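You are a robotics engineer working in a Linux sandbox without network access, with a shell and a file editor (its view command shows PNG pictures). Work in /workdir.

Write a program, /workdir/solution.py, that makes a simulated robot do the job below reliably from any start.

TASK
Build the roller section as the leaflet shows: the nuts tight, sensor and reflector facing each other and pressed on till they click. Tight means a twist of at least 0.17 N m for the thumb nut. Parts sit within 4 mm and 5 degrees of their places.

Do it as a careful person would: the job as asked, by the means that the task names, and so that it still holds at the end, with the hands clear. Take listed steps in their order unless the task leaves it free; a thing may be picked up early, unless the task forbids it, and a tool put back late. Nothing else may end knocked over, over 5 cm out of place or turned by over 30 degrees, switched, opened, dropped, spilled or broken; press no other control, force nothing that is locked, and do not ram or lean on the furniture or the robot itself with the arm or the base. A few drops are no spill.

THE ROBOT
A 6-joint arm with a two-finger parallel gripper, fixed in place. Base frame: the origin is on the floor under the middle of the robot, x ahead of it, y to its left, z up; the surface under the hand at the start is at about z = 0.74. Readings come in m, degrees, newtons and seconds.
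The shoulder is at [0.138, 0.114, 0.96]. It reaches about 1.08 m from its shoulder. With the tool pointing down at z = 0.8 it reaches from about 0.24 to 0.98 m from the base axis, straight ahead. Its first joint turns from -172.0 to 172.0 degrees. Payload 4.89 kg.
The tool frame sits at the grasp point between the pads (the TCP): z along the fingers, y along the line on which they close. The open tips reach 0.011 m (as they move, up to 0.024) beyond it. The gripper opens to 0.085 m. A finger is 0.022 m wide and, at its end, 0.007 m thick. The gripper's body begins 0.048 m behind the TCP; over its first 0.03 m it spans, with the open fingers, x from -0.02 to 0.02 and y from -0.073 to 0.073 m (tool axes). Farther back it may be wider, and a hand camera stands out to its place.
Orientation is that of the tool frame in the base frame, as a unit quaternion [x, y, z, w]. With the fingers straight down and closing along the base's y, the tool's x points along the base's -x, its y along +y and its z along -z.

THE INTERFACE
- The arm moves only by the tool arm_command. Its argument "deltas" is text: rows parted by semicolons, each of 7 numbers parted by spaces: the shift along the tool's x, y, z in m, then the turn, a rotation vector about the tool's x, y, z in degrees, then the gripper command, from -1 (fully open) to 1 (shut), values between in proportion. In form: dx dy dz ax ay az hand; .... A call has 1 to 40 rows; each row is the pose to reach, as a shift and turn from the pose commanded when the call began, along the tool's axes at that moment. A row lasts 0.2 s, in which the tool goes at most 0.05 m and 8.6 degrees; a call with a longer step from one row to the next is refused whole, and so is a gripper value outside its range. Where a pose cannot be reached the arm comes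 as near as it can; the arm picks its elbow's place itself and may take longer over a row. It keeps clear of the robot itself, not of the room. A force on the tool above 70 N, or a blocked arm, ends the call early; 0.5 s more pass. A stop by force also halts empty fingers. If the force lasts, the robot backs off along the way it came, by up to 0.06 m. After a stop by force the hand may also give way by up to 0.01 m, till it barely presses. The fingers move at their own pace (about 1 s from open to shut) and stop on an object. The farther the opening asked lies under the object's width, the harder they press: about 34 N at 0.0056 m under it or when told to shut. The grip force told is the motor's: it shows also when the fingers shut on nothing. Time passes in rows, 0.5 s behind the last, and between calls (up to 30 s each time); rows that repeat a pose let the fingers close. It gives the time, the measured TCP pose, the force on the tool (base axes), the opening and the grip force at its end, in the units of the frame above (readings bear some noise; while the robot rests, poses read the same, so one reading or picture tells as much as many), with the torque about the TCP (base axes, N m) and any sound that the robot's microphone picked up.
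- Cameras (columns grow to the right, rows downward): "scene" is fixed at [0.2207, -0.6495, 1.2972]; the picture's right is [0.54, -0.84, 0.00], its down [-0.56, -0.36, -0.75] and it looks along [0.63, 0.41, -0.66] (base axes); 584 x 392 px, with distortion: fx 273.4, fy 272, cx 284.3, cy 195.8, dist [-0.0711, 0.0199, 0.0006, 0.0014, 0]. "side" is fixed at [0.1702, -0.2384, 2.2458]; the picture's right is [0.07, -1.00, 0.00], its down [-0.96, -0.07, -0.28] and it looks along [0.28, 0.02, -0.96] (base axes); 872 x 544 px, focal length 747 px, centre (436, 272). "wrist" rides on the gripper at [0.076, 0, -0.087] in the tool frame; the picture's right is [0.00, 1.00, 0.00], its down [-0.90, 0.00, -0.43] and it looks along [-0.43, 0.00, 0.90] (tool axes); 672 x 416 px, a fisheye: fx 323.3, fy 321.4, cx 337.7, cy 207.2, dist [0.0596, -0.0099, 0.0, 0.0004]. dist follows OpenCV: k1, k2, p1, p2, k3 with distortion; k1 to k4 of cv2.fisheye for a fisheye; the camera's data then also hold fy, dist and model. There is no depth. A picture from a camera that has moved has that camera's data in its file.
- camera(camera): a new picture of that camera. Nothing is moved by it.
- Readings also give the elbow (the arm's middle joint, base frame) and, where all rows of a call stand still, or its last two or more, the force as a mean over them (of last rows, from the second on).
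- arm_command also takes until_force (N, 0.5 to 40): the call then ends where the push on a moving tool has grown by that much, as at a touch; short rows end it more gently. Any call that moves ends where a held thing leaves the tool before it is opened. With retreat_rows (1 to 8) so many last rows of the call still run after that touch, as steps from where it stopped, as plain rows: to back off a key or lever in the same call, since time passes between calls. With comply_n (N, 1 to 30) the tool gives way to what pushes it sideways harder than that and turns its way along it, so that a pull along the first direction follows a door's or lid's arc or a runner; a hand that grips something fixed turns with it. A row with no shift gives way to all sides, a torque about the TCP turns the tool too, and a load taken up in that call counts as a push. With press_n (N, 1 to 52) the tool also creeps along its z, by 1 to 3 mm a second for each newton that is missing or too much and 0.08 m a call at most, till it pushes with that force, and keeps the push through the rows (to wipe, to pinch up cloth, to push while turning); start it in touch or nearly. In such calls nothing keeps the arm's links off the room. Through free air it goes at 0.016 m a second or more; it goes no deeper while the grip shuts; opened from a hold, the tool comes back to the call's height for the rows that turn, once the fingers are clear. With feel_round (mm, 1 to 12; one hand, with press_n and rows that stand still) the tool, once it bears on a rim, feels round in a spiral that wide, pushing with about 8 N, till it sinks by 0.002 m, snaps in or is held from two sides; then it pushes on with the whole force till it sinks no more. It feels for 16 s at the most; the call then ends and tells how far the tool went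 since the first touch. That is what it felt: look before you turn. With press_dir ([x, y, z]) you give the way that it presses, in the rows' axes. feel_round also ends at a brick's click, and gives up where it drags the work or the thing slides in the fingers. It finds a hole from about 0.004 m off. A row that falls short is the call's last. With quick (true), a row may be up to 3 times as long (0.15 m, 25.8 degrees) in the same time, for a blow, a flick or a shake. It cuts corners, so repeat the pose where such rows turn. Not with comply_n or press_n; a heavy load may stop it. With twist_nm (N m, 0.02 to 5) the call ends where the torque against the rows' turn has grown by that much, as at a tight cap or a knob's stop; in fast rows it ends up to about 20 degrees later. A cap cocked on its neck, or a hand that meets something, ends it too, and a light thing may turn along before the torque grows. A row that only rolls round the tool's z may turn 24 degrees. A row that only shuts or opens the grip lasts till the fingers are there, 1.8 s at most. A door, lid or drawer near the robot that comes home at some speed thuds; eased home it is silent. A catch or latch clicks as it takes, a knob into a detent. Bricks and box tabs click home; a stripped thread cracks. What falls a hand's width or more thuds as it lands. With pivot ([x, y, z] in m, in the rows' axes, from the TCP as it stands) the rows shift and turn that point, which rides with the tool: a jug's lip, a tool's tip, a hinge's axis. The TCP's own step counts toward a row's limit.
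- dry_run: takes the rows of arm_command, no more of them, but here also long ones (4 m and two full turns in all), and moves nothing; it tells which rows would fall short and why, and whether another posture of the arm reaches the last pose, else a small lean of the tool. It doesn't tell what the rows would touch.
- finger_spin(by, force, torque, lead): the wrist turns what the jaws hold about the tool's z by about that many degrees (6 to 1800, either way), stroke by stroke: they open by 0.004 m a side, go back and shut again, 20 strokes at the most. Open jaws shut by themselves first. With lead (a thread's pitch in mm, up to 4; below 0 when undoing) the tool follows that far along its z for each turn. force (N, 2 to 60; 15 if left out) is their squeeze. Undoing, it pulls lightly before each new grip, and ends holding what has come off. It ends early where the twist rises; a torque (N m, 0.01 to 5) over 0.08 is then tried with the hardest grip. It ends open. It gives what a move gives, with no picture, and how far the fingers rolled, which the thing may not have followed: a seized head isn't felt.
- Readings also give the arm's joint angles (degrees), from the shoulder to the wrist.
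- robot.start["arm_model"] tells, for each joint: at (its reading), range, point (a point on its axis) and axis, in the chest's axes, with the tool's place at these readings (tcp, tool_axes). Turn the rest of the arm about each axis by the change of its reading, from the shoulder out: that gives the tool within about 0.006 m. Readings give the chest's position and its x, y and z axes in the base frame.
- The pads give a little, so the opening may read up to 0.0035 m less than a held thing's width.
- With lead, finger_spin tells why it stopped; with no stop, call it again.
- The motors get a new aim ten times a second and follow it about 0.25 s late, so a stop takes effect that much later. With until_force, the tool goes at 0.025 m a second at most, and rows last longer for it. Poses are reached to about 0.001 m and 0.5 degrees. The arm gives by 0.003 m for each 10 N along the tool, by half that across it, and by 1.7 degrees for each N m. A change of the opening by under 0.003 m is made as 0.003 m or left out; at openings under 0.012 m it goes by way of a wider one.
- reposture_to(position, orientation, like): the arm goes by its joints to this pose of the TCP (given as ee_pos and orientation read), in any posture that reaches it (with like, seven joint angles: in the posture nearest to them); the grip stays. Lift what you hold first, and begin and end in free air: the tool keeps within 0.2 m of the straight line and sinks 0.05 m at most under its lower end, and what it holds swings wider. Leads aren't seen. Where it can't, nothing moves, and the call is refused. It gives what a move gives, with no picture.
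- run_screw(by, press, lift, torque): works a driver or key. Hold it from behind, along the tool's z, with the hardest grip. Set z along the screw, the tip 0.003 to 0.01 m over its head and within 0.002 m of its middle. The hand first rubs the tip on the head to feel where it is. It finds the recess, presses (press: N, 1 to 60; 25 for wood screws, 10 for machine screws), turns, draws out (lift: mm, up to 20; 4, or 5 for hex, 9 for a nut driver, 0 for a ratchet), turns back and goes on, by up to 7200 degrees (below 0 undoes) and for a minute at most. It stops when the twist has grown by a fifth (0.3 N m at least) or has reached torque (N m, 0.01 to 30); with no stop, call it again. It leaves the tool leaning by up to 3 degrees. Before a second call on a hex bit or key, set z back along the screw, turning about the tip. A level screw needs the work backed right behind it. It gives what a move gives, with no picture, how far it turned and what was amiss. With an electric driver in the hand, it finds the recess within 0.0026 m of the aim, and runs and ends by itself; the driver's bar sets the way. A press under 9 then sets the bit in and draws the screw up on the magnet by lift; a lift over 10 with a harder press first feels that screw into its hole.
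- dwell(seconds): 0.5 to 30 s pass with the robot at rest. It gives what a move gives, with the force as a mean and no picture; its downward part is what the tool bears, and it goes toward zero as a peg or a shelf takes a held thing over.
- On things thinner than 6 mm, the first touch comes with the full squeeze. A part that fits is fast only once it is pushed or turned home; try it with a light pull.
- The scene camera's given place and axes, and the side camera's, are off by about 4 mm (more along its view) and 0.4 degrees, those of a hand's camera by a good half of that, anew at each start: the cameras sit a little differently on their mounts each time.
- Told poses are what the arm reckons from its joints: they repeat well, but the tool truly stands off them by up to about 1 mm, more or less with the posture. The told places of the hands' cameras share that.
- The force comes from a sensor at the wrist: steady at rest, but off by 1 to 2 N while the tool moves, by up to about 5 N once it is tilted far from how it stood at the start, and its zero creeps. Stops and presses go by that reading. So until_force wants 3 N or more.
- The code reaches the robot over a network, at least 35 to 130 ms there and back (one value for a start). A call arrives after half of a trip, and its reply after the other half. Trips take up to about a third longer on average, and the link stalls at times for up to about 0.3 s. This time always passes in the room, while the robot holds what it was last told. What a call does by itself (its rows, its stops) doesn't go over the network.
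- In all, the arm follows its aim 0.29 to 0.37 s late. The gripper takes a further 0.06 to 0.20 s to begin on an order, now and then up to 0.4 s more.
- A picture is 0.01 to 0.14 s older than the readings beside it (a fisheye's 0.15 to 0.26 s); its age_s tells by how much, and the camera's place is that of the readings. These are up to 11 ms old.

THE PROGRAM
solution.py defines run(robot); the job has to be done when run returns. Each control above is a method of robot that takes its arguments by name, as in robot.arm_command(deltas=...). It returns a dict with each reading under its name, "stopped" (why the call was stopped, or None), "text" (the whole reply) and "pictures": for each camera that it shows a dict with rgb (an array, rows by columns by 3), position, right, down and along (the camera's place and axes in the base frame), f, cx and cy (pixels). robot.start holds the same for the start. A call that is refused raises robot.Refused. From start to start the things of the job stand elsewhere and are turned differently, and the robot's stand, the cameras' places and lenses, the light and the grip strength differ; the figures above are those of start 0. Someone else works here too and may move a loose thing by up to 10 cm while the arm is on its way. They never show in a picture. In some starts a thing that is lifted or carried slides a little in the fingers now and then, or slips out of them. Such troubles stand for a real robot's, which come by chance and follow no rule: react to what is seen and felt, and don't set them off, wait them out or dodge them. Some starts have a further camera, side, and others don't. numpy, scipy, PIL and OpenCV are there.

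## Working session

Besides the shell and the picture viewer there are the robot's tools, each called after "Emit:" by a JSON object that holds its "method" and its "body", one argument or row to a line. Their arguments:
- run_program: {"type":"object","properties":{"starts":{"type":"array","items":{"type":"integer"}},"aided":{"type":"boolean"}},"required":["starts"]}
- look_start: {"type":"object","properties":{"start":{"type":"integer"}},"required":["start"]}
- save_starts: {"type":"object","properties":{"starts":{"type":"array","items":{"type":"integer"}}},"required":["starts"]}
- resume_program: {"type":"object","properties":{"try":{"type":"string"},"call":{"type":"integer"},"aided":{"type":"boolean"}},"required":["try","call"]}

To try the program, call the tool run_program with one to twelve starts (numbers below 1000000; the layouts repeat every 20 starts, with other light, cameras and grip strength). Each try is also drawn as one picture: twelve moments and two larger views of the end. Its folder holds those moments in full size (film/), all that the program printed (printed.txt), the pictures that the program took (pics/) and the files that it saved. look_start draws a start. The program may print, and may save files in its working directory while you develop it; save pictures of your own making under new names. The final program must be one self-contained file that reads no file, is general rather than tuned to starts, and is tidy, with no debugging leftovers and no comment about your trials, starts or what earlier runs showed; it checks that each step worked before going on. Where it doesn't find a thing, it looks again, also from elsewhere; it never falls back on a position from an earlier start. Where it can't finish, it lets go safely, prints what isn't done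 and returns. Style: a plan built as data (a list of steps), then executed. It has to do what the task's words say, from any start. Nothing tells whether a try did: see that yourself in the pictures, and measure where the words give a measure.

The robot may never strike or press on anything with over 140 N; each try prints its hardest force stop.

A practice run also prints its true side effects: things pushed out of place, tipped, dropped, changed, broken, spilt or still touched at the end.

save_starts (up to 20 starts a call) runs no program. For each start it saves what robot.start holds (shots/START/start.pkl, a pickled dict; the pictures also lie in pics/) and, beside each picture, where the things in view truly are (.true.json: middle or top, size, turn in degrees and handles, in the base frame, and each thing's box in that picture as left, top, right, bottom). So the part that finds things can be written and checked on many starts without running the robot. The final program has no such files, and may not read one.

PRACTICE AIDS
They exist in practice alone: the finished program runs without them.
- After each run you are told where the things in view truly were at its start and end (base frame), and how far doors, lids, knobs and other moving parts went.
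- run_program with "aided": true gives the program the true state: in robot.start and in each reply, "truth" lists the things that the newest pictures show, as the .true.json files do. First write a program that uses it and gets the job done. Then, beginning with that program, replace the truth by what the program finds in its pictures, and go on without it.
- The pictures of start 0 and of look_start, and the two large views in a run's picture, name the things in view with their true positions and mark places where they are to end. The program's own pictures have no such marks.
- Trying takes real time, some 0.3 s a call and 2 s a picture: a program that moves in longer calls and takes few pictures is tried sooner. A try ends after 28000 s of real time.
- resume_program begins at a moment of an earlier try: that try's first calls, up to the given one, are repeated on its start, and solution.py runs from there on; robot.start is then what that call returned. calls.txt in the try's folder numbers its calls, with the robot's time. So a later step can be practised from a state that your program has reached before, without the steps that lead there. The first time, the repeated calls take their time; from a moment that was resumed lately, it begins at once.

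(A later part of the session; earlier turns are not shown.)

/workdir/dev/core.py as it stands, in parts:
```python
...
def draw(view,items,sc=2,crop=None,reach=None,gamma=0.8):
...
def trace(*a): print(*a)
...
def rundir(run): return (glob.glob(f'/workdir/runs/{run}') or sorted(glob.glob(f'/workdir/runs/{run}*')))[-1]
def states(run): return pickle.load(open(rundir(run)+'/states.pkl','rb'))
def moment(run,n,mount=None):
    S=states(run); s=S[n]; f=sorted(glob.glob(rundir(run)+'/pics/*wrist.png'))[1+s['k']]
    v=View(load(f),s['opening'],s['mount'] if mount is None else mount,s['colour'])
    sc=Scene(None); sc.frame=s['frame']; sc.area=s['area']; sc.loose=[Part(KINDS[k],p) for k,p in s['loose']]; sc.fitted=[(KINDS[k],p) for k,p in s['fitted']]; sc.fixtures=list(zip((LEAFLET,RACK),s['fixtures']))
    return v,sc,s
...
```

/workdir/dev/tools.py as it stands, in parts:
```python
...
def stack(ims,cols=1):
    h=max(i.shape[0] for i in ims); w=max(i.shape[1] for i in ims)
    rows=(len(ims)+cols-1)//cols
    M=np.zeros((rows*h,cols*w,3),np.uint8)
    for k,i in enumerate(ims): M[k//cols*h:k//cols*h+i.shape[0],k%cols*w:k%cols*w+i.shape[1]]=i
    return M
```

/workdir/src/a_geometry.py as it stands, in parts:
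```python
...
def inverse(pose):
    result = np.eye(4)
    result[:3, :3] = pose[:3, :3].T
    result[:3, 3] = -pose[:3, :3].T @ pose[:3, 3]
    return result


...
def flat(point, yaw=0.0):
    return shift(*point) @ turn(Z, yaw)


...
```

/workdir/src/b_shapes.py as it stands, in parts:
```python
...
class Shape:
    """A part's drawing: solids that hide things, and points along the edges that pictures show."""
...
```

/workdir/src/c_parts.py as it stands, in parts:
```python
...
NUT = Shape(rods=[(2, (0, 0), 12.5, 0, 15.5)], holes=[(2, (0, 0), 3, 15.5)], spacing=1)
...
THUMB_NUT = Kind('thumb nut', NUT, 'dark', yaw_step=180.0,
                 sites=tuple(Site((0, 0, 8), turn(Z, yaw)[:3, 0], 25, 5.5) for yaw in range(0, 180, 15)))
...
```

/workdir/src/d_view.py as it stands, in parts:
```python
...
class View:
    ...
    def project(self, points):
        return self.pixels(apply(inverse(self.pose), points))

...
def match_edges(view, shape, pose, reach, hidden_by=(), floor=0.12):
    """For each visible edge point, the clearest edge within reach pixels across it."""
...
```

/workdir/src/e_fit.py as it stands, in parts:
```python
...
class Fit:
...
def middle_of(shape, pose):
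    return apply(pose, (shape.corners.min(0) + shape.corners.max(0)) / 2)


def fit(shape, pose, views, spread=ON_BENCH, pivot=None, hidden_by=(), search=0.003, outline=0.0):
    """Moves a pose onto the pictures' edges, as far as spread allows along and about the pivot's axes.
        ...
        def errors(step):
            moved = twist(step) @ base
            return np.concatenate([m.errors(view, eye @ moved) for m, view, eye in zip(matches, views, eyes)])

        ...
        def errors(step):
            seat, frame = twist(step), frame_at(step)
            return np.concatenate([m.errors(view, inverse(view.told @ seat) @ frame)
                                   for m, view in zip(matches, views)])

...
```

```bash
cd /workdir; cat dev/core.py dev/log.py dev/mk dev/nospin.py dev/tr dev/t_model.py dev/t_nut.py dev/mont.py dev/tt.py; ls runs; ls runs/012*; ls runs/012*/* | head -60
```

```text
import glob,sys
sys.path.insert(0,'/workdir/dev')
exec(compile(''.join(open(f).read() for f in sorted(glob.glob('/workdir/src/*.py'))),'solution','exec'))
from tools import load,pics,stack
np.set_printoptions(precision=4,suppress=True,linewidth=200)
def draw(view,items,sc=2,crop=None,reach=None,gamma=0.8):
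    im=cv2.resize((255*(view.rgb[:,:,::-1]/255.)**gamma).astype(np.uint8),None,fx=sc,fy=sc,interpolation=cv2.INTER_CUBIC)
    for shape,pose in items:
        p,t=shape.edges(apply(inverse(pose),view.eye)); uv=view.project(apply(pose,p)); ok=view.shows(uv)
        for (u,v),o in zip(uv,ok):
            cv2.circle(im,(int(round(((u+.5)*sc-.5)*16)),int(round(((v+.5)*sc-.5)*16))),14,(0,255,0) if o else (0,0,255),-1,cv2.LINE_AA,4)
    if crop is not None:
        if isinstance(crop,int):
            c=view.project(apply(items[0][1],items[0][0].corners.mean(0))); c=np.clip(c,crop,np.array([672,416])-crop).astype(int); crop=(c[0]-crop,c[1]-crop,c[0]+crop,c[1]+crop)
        im=im[crop[1]*sc:crop[3]*sc,crop[0]*sc:crop[2]*sc]
    return im
import json,pickle
def truth(start):
    T={}
    for c in ['side','scene','wrist']:
        for t in json.load(open(f'/workdir/shots/{start%20}/pics/000_{c}.true.json'))['things']: T[(t['name'],tuple(t['centre']))]=t
    out=[]
    for (n,c),t in T.items():
        if n=='roller frame': out.append((n,FRAME,flat((c[0],c[1],0.74),t['yaw'])))
        elif n.endswith('roller'): out.append((n,ROLLER,flat(c,t['yaw'])))
        elif n=='side guide': out.append((n,GUIDE,flat((c[0],c[1],0.74),t['yaw'])))
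        elif n=='thumb nut': out.append((n,NUT,flat((c[0],c[1],0.74))))
        elif n=='beam sensor': out.append((n,SENSOR,flat(c,t['yaw'])@turn(X,90)@shift(z=-.045)))
        elif n=='reflector': out.append((n,REFLECTOR,flat(c,t['yaw'])@turn(X,96)@shift(z=-.046)))
    return out
def maskpic(v):
    im=np.zeros_like(v.rgb)
    for k,c in [('solid',(70,70,70)),('grey',(160,160,160)),('dark',(255,0,255)),('blue',(255,80,0)),('green',(0,200,0)),('yellow',(0,220,220)),('red',(0,0,255))]:
        im[v.colours[k]]=c
    im[~v.clear]//=3
    return im
def trace(*a): print(*a)
def sketch(*a): pass
def keep_state(w): pass
KINDS={k.name:k for k in list(globals().values()) if isinstance(k,Kind)}
def rundir(run): return (glob.glob(f'/workdir/runs/{run}') or sorted(glob.glob(f'/workdir/runs/{run}*')))[-1]
def states(run): return pickle.load(open(rundir(run)+'/states.pkl','rb'))
def moment(run,n,mount=None):
    S=states(run); s=S[n]; f=sorted(glob.glob(rundir(run)+'/pics/*wrist.png'))[1+s['k']]
    v=View(load(f),s['opening'],s['mount'] if mount is None else mount,s['colour'])
    sc=Scene(None); sc.frame=s['frame']; sc.area=s['area']; sc.loose=[Part(KINDS[k],p) for k,p in s['loose']]; sc.fitted=[(KINDS[k],p) for k,p in s['fitted']]; sc.fixtures=list(zip((LEAFLET,RACK),s['fixtures']))
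    return v,sc,s
def vdict(v):
    return dict(rgb=v.rgb,position=v.eye,right=v.pose[:3,0],down=v.pose[:3,1],along=v.pose[:3,2],dist=v.lens,f=v.focal[0],fy=v.focal[1],cx=v.centre[0],cy=v.centre[1])


import pickle as _pickle
np.set_printoptions(precision=4, suppress=True, linewidth=220)
_T = {'f': None, 'n': 0}
def _fmt(x):
    if isinstance(x, (list, tuple)): return "(" + " ".join(_fmt(y) for y in x) + ")"
    if isinstance(x, np.ndarray): return "[" + " ".join("%.4g" % round(y, 4 if abs(x).max() < 1.5 else 2) for y in x.ravel()) + "]"
    return "%.3g" % x if isinstance(x, (float, np.floating)) and abs(x) < 100 else str(x)
def trace(*a):
    if _T['f'] is None: _T['f'] = open('trace.txt', 'w', buffering=1)
    print('%3d' % _T['n'], *[_fmt(x) for x in a], file=_T['f'])
def sketch(name, view, items):
    sc = 2
    im = cv2.resize((255 * (view.rgb[:, :, ::-1] / 255.) ** 0.8).astype(np.uint8), None, fx=sc, fy=sc, interpolation=cv2.INTER_CUBIC)
    for k, (shape, pose) in enumerate(items):
        _, uv, _ = visible_edges(view, shape, pose, items[k + 1:])
        for u, v in uv:
            cv2.circle(im, (int(round(((u + .5) * sc - .5) * 16)), int(round(((v + .5) * sc - .5) * 16))), 12, (0, 255, 0) if k == 0 else (255, 0, 255), -1, cv2.LINE_AA, 4)
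    cv2.imwrite('sk_%03d_%s.jpg' % (_T['n'], name), im)
_STATES = {}
def keep_state(w):
    sc = w.scene
    _STATES[_T['n']] = dict(k=len(_STATES), opening=w.arm.opening, tool=w.arm.pose, mount=w.mount, colour=w.bench_colour, frame=sc.frame, area=sc.area,
        held=w.grip and w.grip.held, part=w.part and w.part.kind.name, loose=[(p.kind.name, p.pose) for p in sc.loose], fitted=[(k.name, s) for k, s in sc.fitted], fixtures=[p for _, p in sc.fixtures])
class Logged:
    def __init__(self, robot):
        self._r = robot; self.start = robot.start; self.Refused = robot.Refused; self.log = []; self.truth = robot.start.get('truth')
    def __getattr__(self, name):
        f = getattr(self._r, name)
        def call(**kw):
            r = f(**kw); _T['n'] += 1
            self.log.append((_T['n'], name, kw, {k: v for k, v in r.items() if k != 'pictures'}))
            if r.get('truth'): self.truth = r['truth']
            extra = [l for l in r['text'].split('\n') if l and l.split(':')[0] not in ('time_s','ee_pos','orientation','contact_force','mean force','ft_torque','opening','grasp_force','joint angles','elbow','chest position','chest axes',"joints allow a turn about the tool's z of",'taken')]
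            opts = {k: v for k, v in kw.items() if k != 'deltas'}
            if name != 'camera' and (extra or opts):
                trace('   >', name.replace('arm_command', ''), opts, 't', r.get('time_s'), str(r.get('ee_pos')), 'F', r.get('contact_force'), 'T', r.get('ft_torque'), 'o', r.get('opening'), [e.replace(': the force on the tool changed by as much as was asked; the commanded pose now lies on the row\'s line, as far along as the tool got', ' (touch)') for e in extra])
            return r
        return call
    def save(self):
        _pickle.dump(self.log, open('log.pkl', 'wb')); _pickle.dump(_STATES, open('states.pkl', 'wb'))

_run = run
def run(robot):
    robot = Logged(robot)
    try:
        _run(robot)
    finally:
        robot.save()
#!/bin/bash
cd /workdir; cat src/*.py dev/log.py "$@" > solution.py; python3 -m py_compile solution.py
def screw_down(worker, home):
    worker.release()
ATTEMPTS = 3
#!/bin/bash
# tr RUN [from-pattern]
for d in /workdir/runs/$1*; do echo "== $d"; sed -n "/${2:-STEP}/,\$p" $d/trace.txt | cut -c1-${3:-230}; done
from core import *
import re
name=sys.argv[1]; K=KINDS[name]; data=[]
for run in ('011_start0','011_start3','011_start6','011_start8'):
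    S=states(run); tr=open(rundir(run)+'/trace.txt').read()
    for n,s in S.items():
        if n<22: continue
        v,sc,s=moment(run,n)
        if s['part']==name and re.search(r'(?m)^ *%d held'%n,tr):
            data.append([v,s['tool']@s['held'],(0.002,0.001,0.002,0.005,0.01,0.005),s['tool']])
        elif re.search(r'(?m)^ *%d sightings %s \(\('%(n,name),tr):
            p=[p for p in sc.loose if p.kind is K][0]; f=find(K,[v],around(p.middle,.03),.74,1)
            if f: data.append([v,f[0].pose,(0.002,0.002,0.0005,0.01,0.01,0.02),None])
if name=='sensor': data=data[:5]+data[-7:]
print(len(data))
if name=='reflector':
    P=dict(fx=17.8,fy=13.7,fz=19.8,nx=9,ny=5.5,h0=56.6,h1=91.4,hx=19.6,y0=-5.2,y1=5.0,px=17.2,p0=58.6,p1=89.4,py=6.2)
    def mk(p): return Shape([box(-p['fx'],p['fx'],-p['fy'],p['fy'],0,p['fz']),box(-p['nx'],p['nx'],-p['ny'],p['ny'],p['fz'],p['h0']),box(-p['hx'],p['hx'],p['y0'],p['y1'],p['h0'],p['h1']),box(-p['px'],p['px'],p['y1'],max(p['py'],p['y1']+.3),p['p0'],p['p1'])],spacing=1.2)
else:
    P=dict(fx=16.8,fy=13.7,fz=19.9,nx=9,ny=8.5,h0=58.2,h1=89.6,hx=14.5,y0=-11,y1=12,lz=74,lr=10)
    def mk(p): return Shape([box(-p['fx'],p['fx'],-p['fy'],p['fy'],0,p['fz']),box(-p['nx'],p['nx'],-p['ny'],p['ny'],p['fz'],p['h0']),box(-p['hx'],p['hx'],p['y0'],p['y1'],p['h0'],p['h1'])],holes=[(1,(p['lz'],0),p['lr'],p['y0'])],spacing=1.2)
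def score(sh):
    t=0
    for v,pose,sp,pv in data:
        m=match_edges(v,sh,pose,3); e=m.errors(v,inverse(v.pose)@pose); t+=(np.minimum(2*m.weights,1)*np.exp(-.5*(e/.9)**2)).mean()
    return t/len(data)
for it in range(4):
    sh=mk(P); sup=[]
    for d in data:
        r=fit(sh,d[1],[d[0]],d[2],d[3],search=0); d[1]=r.pose; sup.append(r.support)
    print(np.round(sup,2),np.mean(sup))
    for k in P:
        c=[P[k]+x for x in ((-1,-.5,0,.5,1) if it<2 else (-.4,-.2,0,.2,.4))]; P[k]=round(max(c,key=lambda x:score(mk({**P,k:x}))-1e-4*abs(x-P[k])),2)
    print(P)
cv2.imwrite(f'/workdir/v/{name}.png',stack([draw(d[0],[(mk(P),d[1])],sc=2,crop=90) for d in data[:12]],4))
from core import *
import re
ims=[]
for run,ns in (('012_start8',(142,153,178,167)),('012_start1',(169,186,160)),('012_start0',()),('012_start2',()),('012_start4',()),('012_start3',())):
    tr=open(rundir(run)+'/trace.txt').read(); tr=tr[tr.index('STEP thumb nut 1'):]
    for n in ns or [int(x) for x in re.findall(r'(?m)^ *(\d+) (?:held|judged)',tr)][:2][-1:]+([int(x) for x in re.findall(r'(?m)^ *(\d+) (?:seated)',tr)][:1] if run[-1]=='0' else []):
        v,sc,s=moment(run,n)
        if s['part']: p=s['tool']@s['held']
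        else: p=min([q.pose for q in sc.loose]+[sc.frame@shift(x*MM,y*MM,.058) for x,y in STUDS],key=lambda q:np.linalg.norm(q[:3,3]-s['tool'][:3,3]))
        c=v.project(middle_of(NUT,p)).astype(int)
        ims.append(draw(v,[(NUT,p)] if len(sys.argv)>1 else [],sc=4,crop=(c[0]-48,c[1]-52,c[0]+48,c[1]+52),gamma=0.5))
cv2.imwrite('/workdir/v/a.png',stack(ims,4))
import sys,cv2,numpy as np,os
# mont.py out cols scale files...
out,cols,sc=sys.argv[1],int(sys.argv[2]),float(sys.argv[3])
ims=[]
for f in sys.argv[4:]:
    crop=None
    if ':' in f:
        f,c=f.split(':'); crop=[int(x) for x in c.split(',')]
    im=cv2.imread(f)
    if crop: im=im[crop[1]:crop[3],crop[0]:crop[2]]
    im=cv2.resize(im,None,fx=sc,fy=sc,interpolation=cv2.INTER_CUBIC if sc>1 else cv2.INTER_AREA)
    cv2.putText(im,os.path.basename(f)[:-4],(4,14),0,0.5,(255,0,255),1)
    ims.append(im)
h=max(i.shape[0] for i in ims); w=max(i.shape[1] for i in ims)
rows=(len(ims)+cols-1)//cols
M=np.zeros((rows*h,cols*w,3),np.uint8)
for k,i in enumerate(ims): M[k//cols*h:k//cols*h+i.shape[0],k%cols*w:k%cols*w+i.shape[1]]=i
cv2.imwrite(out,M)
import pickle,sys,glob
d='/workdir/runs/'+sys.argv[1]
L=pickle.load(open(d+'/log.pkl','rb')); last={}
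for n,name,kw,r in L:
    if r.get('truth') and int(sys.argv[3])<=n<=int(sys.argv[4]):
        print(n,name[:3],r.get('ee_pos'),[(t['centre'],t['yaw'],t['tilt']) for t in r.get('truth',[]) if sys.argv[2] in t['name']])
002_start0
003_start16
004_start7
005_start21
005_start22
005_start23
005_start24
005_start25
005_start28
005_start29
005_start31
005_start35
005_start37
005_start38
005_start39
006_start0
007_start0
008_start0
009_start0
010_start0
011_start0
011_start3
011_start6
011_start8
012_start0
012_start1
012_start18
012_start2
012_start3
012_start4
012_start5
012_start8
runs/012_start0:
calls.txt
film
film.png
log.pkl
pics
printed.txt
sk_023_locate.jpg
sk_030_held.jpg
sk_036_seated.jpg
sk_038_locate.jpg
sk_049_held.jpg
sk_054_seated.jpg
sk_056_locate.jpg
sk_063_held.jpg
sk_069_seated.jpg
sk_071_locate.jpg
sk_079_held.jpg
sk_084_seated.jpg
sk_086_locate.jpg
sk_093_held.jpg
sk_098_seated.jpg
sk_100_locate.jpg
sk_108_held.jpg
sk_115_seated.jpg
sk_117_locate.jpg
sk_126_held.jpg
sk_134_seated.jpg
sk_136_locate.jpg
sk_145_held.jpg
sk_154_seated.jpg
sk_156_locate.jpg
sk_163_held.jpg
sk_181_seated.jpg
sk_183_locate.jpg
sk_192_held.jpg
sk_197_seated.jpg
sk_199_locate.jpg
sk_206_held.jpg
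sk_212_seated.jpg
sk_214_locate.jpg
sk_221_held.jpg
sk_227_locate.jpg
sk_234_held.jpg
sk_240_locate.jpg
sk_247_held.jpg
sk_258_seated.jpg
sk_260_locate.jpg
sk_268_held.jpg
sk_274_locate.jpg
sk_283_held.jpg
sk_290_seated.jpg
solution.py
states.pkl
trace.txt

runs/012_start1:
calls.txt
film
film.png
log.pkl
pics
printed.txt
sk_023_locate.jpg
sk_030_held.jpg
sk_037_seated.jpg
sk_039_locate.jpg
sk_046_held.jpg
sk_051_seated.jpg
sk_053_locate.jpg
sk_062_held.jpg
sk_069_seated.jpg
sk_071_locate.jpg
sk_080_held.jpg
sk_086_seated.jpg
sk_088_locate.jpg
sk_095_held.jpg
sk_100_seated.jpg
sk_102_locate.jpg
sk_111_held.jpg
sk_124_held.jpg
sk_132_held.jpg
sk_143_seated.jpg
sk_145_locate.jpg
sk_152_held.jpg
sk_158_seated.jpg
sk_160_locate.jpg
sk_169_held.jpg
sk_175_seated.jpg
sk_177_locate.jpg
sk_179_locate.jpg
sk_186_held.jpg
sk_191_held.jpg
sk_196_held.jpg
sk_203_held.jpg
solution.py
states.pkl
trace.txt

runs/012_start18:
calls.txt
film
film.png
log.pkl
pics
printed.txt
solution.py
states.pkl
trace.txt

runs/012_start2:
calls.txt
film
film.png
log.pkl
pics
printed.txt
sk_023_locate.jpg
sk_030_held.jpg
sk_037_seated.jpg
sk_039_locate.jpg
sk_048_held.jpg
sk_056_seated.jpg
sk_058_locate.jpg
sk_065_held.jpg
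sk_071_seated.jpg
sk_073_locate.jpg
sk_080_held.jpg
sk_085_seated.jpg
sk_087_locate.jpg
sk_094_held.jpg
sk_103_seated.jpg
sk_105_locate.jpg
sk_113_held.jpg
sk_125_seated.jpg
sk_127_locate.jpg
sk_134_held.jpg
sk_146_seated.jpg
sk_148_locate.jpg
sk_155_held.jpg
sk_164_seated.jpg
sk_166_locate.jpg
sk_173_held.jpg
sk_179_held.jpg
sk_192_held.jpg
sk_203_held.jpg
solution.py
states.pkl
trace.txt

runs/012_start3:
calls.txt
film
film.png
log.pkl
pics
printed.txt
sk_023_locate.jpg
sk_032_held.jpg
sk_039_seated.jpg
sk_041_locate.jpg
sk_048_held.jpg
sk_054_seated.jpg
sk_056_locate.jpg
sk_064_held.jpg
sk_072_seated.jpg
sk_074_locate.jpg
sk_081_held.jpg
sk_087_seated.jpg
sk_089_locate.jpg
sk_096_held.jpg
sk_102_seated.jpg
sk_104_locate.jpg
sk_111_held.jpg
sk_129_seated.jpg
sk_131_locate.jpg
sk_138_held.jpg
sk_151_seated.jpg
sk_153_locate.jpg
sk_160_held.jpg
sk_167_held.jpg
sk_174_seated.jpg
sk_176_locate.jpg
sk_183_held.jpg
sk_195_seated.jpg
sk_197_locate.jpg
sk_208_held.jpg
sk_217_seated.jpg
sk_219_locate.jpg
sk_229_held.jpg
sk_242_held.jpg
sk_247_held.jpg
sk_263_seated.jpg
sk_265_locate.jpg
sk_272_held.jpg
sk_278_locate.jpg
sk_286_held.jpg
sk_294_seated.jpg
sk_296_locate.jpg
sk_304_held.jpg
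sk_310_locate.jpg
sk_318_held.jpg
sk_324_locate.jpg
sk_332_held.jpg
sk_339_seated.jpg
solution.py
states.pkl
trace.txt

runs/012_start4:
calls.txt
film
film.png
log.pkl
pics
printed.txt
sk_023_locate.jpg
sk_030_held.jpg
sk_036_seated.jpg
sk_038_locate.jpg
sk_046_held.jpg
sk_051_seated.jpg
sk_053_locate.jpg
sk_062_held.jpg
sk_068_seated.jpg
sk_070_locate.jpg
sk_078_held.jpg
sk_083_seated.jpg
sk_085_locate.jpg
sk_092_held.jpg
sk_097_seated.jpg
sk_099_locate.jpg
sk_109_held.jpg
sk_120_held.jpg
sk_128_seated.jpg
sk_130_locate.jpg
sk_137_held.jpg
sk_147_seated.jpg
sk_149_locate.jpg
sk_151_locate.jpg
sk_153_locate.jpg
sk_155_locate.jpg
solution.py
states.pkl
trace.txt

runs/012_start5:
calls.txt
film
film.png
log.pkl
pics
printed.txt
solution.py
states.pkl
trace.txt

runs/012_start8:
calls.txt
film
film.png
log.pkl
pics
printed.txt
sk_023_locate.jpg
sk_030_held.jpg
sk_035_seated.jpg
sk_037_locate.jpg
sk_045_held.jpg
sk_051_seated.jpg
sk_053_locate.jpg
sk_060_held.jpg
sk_065_seated.jpg
sk_067_locate.jpg
sk_075_held.jpg
sk_080_seated.jpg
sk_082_locate.jpg
sk_089_held.jpg
sk_094_seated.jpg
sk_096_locate.jpg
sk_103_held.jpg
sk_118_seated.jpg
sk_120_locate.jpg
sk_127_held.jpg
sk_140_seated.jpg
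sk_142_locate.jpg
sk_153_held.jpg
sk_162_held.jpg
sk_167_seated.jpg
sk_169_locate.jpg
sk_178_held.jpg
sk_186_held.jpg
sk_191_seated.jpg
sk_193_locate.jpg
sk_200_held.jpg
sk_205_held.jpg
sk_210_held.jpg
sk_218_held.jpg
solution.py
states.pkl
trace.txt
runs/012_start0/calls.txt
runs/012_start0/film.png
runs/012_start0/log.pkl
runs/012_start0/printed.txt
runs/012_start0/sk_023_locate.jpg
runs/012_start0/sk_030_held.jpg
runs/012_start0/sk_036_seated.jpg
runs/012_start0/sk_038_locate.jpg
runs/012_start0/sk_049_held.jpg
runs/012_start0/sk_054_seated.jpg
runs/012_start0/sk_056_locate.jpg
runs/012_start0/sk_063_held.jpg
runs/012_start0/sk_069_seated.jpg
runs/012_start0/sk_071_locate.jpg
runs/012_start0/sk_079_held.jpg
runs/012_start0/sk_084_seated.jpg
runs/012_start0/sk_086_locate.jpg
runs/012_start0/sk_093_held.jpg
runs/012_start0/sk_098_seated.jpg
runs/012_start0/sk_100_locate.jpg
runs/012_start0/sk_108_held.jpg
runs/012_start0/sk_115_seated.jpg
runs/012_start0/sk_117_locate.jpg
runs/012_start0/sk_126_held.jpg
runs/012_start0/sk_134_seated.jpg
runs/012_start0/sk_136_locate.jpg
runs/012_start0/sk_145_held.jpg
runs/012_start0/sk_154_seated.jpg
runs/012_start0/sk_156_locate.jpg
runs/012_start0/sk_163_held.jpg
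runs/012_start0/sk_181_seated.jpg
runs/012_start0/sk_183_locate.jpg
runs/012_start0/sk_192_held.jpg
runs/012_start0/sk_197_seated.jpg
runs/012_start0/sk_199_locate.jpg
runs/012_start0/sk_206_held.jpg
runs/012_start0/sk_212_seated.jpg
runs/012_start0/sk_214_locate.jpg
runs/012_start0/sk_221_held.jpg
runs/012_start0/sk_227_locate.jpg
runs/012_start0/sk_234_held.jpg
runs/012_start0/sk_240_locate.jpg
runs/012_start0/sk_247_held.jpg
runs/012_start0/sk_258_seated.jpg
runs/012_start0/sk_260_locate.jpg
runs/012_start0/sk_268_held.jpg
runs/012_start0/sk_274_locate.jpg
runs/012_start0/sk_283_held.jpg
runs/012_start0/sk_290_seated.jpg
runs/012_start0/solution.py
runs/012_start0/states.pkl
runs/012_start0/trace.txt
runs/012_start1/calls.txt
runs/012_start1/film.png
runs/012_start1/log.pkl
runs/012_start1/printed.txt
runs/012_start1/sk_023_locate.jpg
runs/012_start1/sk_030_held.jpg
runs/012_start1/sk_037_seated.jpg
runs/012_start1/sk_039_locate.jpg
```

View /workdir/start0/pics/000_scene.png

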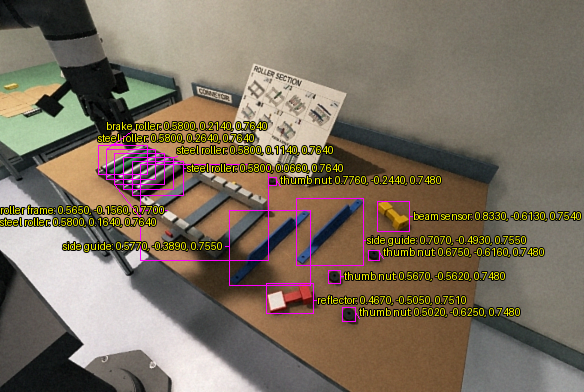

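```bash
cd /workdir/dev; export OMP_NUM_THREADS=1; cat > t_nut2.py <<'E'
from core import *
import re
data=[]
for run in ('012_start0','012_start1','012_start2','012_start3','012_start4','012_start8'):
    S=states(run); tr=open(rundir(run)+'/trace.txt').read(); tr=tr[tr.index('STEP thumb nut 1'):]
    if 'STEP sensor' in tr: tr=tr[:tr.index('STEP sensor')]
    held=[int(x) for x in re.findall(r'(?m)^ *(\d+) held',tr)]; jud=[int(x) for x in re.findall(r'(?m)^ *(\d+) judged',tr)]
    for n in jud[:3]:
        v,sc,s=moment(run,n); p=min([q for q in sc.loose if q.kind is THUMB_NUT],key=lambda q:np.linalg.norm(q.pose[:3,3]-s['tool'][:3,3]))
        data.append([v,flat((*p.pose[:2,3],0.7405)),(0.003,0.003,0.0002,0.001,0.001,0.001),None,run,n])
    for n in held[:1]:
        v,sc,s=moment(run,n)
        data.append([v,s['tool']@s['held'],(0.001,0.001,0.0005,0.005,0.005,0.005),s['tool'],run,n])
print(len(data))
P=dict(r=12.2,z0=4.3,z1=15.5,hr=3.0,cr=7)
def mk(p): return Shape(rods=[(2,(0,0),p['r'],p['z0'],p['z1']),(2,(0,0),p['cr'],0,p['z0'])],holes=[(2,(0,0),p['hr'],p['z1'])],spacing=1)
def score(sh):
    t=0
    for v,pose,sp,pv,*_ in data:
        m=match_edges(v,sh,pose,3); e=m.errors(v,inverse(v.pose)@pose); t+=(np.minimum(2*m.weights,1)*np.exp(-.5*(e/.9)**2)).mean()
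    return t/len(data)
for it in range(4):
    sh=mk(P); sup=[]
    for d in data:
        r=fit(sh,d[1],[d[0]],d[2],d[3],search=0.002 if it==0 else 0); d[1]=r.pose; sup.append(r.support)
    print(np.round(sup,2),np.mean(sup))
    for k in P:
        c=[P[k]+x for x in ((-1,-.5,0,.5,1) if it<2 else (-.4,-.2,0,.2,.4))]; P[k]=round(max(c,key=lambda x:score(mk({**P,k:x}))-1e-4*abs(x-P[k])),2)
    print(P)
ims=[]
for d in data[:8]:
    c=d[0].project(middle_of(NUT,d[1])).astype(int)
    ims.append(draw(d[0],[(mk(P),d[1])],sc=4,crop=(c[0]-48,c[1]-52,c[0]+48,c[1]+52),gamma=0.5))
cv2.imwrite('/workdir/v/a.png',stack(ims,4))
E
python3 t_nut2.py; grep -A8 "thumb nut" /workdir/shots/0/pics/000_side.true.json | head -40
```

```text
22
[0.69 0.61 0.64 0.61 0.68 0.7  0.68 0.47 0.64 0.65 0.55 0.7  0.68 0.69 0.59 0.69 0.74 0.77 0.74 0.72 0.71 0.6 ] 0.6617122330890223
{'r': 12.2, 'z0': 4.3, 'z1': 15.5, 'hr': 3.0, 'cr': 7}
[0.69 0.62 0.64 0.62 0.69 0.7  0.68 0.49 0.64 0.65 0.56 0.7  0.68 0.69 0.61 0.68 0.74 0.77 0.74 0.72 0.71 0.63] 0.6658464221713656
{'r': 12.2, 'z0': 4.3, 'z1': 15.5, 'hr': 3.0, 'cr': 7}
[0.69 0.62 0.64 0.63 0.68 0.7  0.68 0.5  0.64 0.65 0.56 0.7  0.68 0.69 0.61 0.69 0.74 0.77 0.74 0.72 0.71 0.64] 0.6670601979275055
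{'r': 12.4, 'z0': 4.7, 'z1': 15.3, 'hr': 2.8, 'cr': 7}
[0.74 0.72 0.74 0.63 0.72 0.75 0.75 0.55 0.73 0.75 0.65 0.77 0.75 0.77 0.64 0.7  0.75 0.76 0.77 0.79 0.74 0.69] 0.720987067081484
{'r': 12.4, 'z0': 4.9, 'z1': 15.3, 'hr': 2.8, 'cr': 7}
{"time_s": 0.0, "things": [{"name": "roller frame", "centre": [0.565, -0.156, 0.77], "size": [0.296, 0.28, 0.061], "yaw": -92.0, "tilt": 0, "foot_top_z": [0.74, 0.801], "box": [334, 226, 482, 359]}, {"name": "steel roller", "centre": [0.58, 0.264, 0.764], "size": [0.03, 0.03, 0.194], "yaw": -90.0, "tilt": 90, "foot_top_z": [0.745, 0.782], "box": [189, 224, 216, 315]}, {"name": "steel roller", "centre": [0.58, 0.114, 0.764], "size": [0.03, 0.03, 0.194], "yaw": -90.0, "tilt": 90, "foot_top_z": [0.745, 0.782], "box": [263, 228, 287, 319]}, {"name": "steel roller", "centre": [0.58, 0.066, 0.764], "size": [0.03, 0.03, 0.194], "yaw": -90.0, "tilt": 90, "foot_top_z": [0.745, 0.782], "box": [288, 230, 310, 296]}, {"name": "brake roller", "centre": [0.58, 0.214, 0.764], "size": [0.03, 0.03, 0.194], "yaw": -90.0, "tilt": 90, "foot_top_z": [0.745, 0.782], "box": [214, 225, 240, 316]}, {"name": "steel roller", "centre": [0.58, 0.164, 0.764], "size": [0.03, 0.03, 0.194], "yaw": -90.0, "tilt": 90, "foot_top_z": [0.745, 0.782], "box": [238, 227, 264, 318]}, {"name": "side guide", "centre": [0.577, -0.389, 0.755], "size": [0.29, 0.02, 0.03], "yaw": 174.0, "tilt": 0, "foot_top_z": [0.74, 0.77], "box": [503, 228, 532, 363]}, {"name": "side guide", "centre": [0.707, -0.493, 0.755], "size": [0.29, 0.02, 0.03], "yaw": 171.0, "tilt": 0, "foot_top_z": [0.74, 0.77], "box": [553, 175, 585, 304]}, {"name": "thumb nut", "centre": [0.567, -0.562, 0.748], "size": [0.025, 0.025, 0.016], "yaw": -151.0, "tilt": 0, "foot_top_z": [0.74, 0.756], "box": [595, 296, 609, 310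]}, {"name": "thumb nut", "centre": [0.502, -0.625, 0.748], "size": [0.025, 0.025, 0.016], "yaw": 27.0, "tilt": 0, "foot_top_z": [0.74, 0.756], "box": [626, 329, 640, 342]}, {"name": "thumb nut", "centre": [0.776, -0.244, 0.748], "size": [0.025, 0.025, 0.016], "yaw": -84.0, "tilt": 0, "foot_top_z": [0.74, 0.756], "box": [448, 192, 460, 205]}, {"name": "thumb nut", "centre": [0.675, -0.616, 0.748], "size": [0.025, 0.025, 0.016], "yaw": 6.0, "tilt": 0, "foot_top_z": [0.74, 0.756], "box": [622, 248, 635, 261]}, {"name": "beam sensor", "centre": [0.833, -0.613, 0.754], "size": [0.034, 0.028, 0.09], "yaw": 148.0, "tilt": 90, "foot_top_z": [0.739, 0.768], "box": [605, 167, 650, 204]}, {"name": "reflector", "centre": [0.467, -0.505, 0.751], "size": [0.04, 0.028, 0.092], "yaw": -134.0, "tilt": 96, "foot_top_z": [0.732, 0.77], "box": [550, 326, 597, 371]}]}
```

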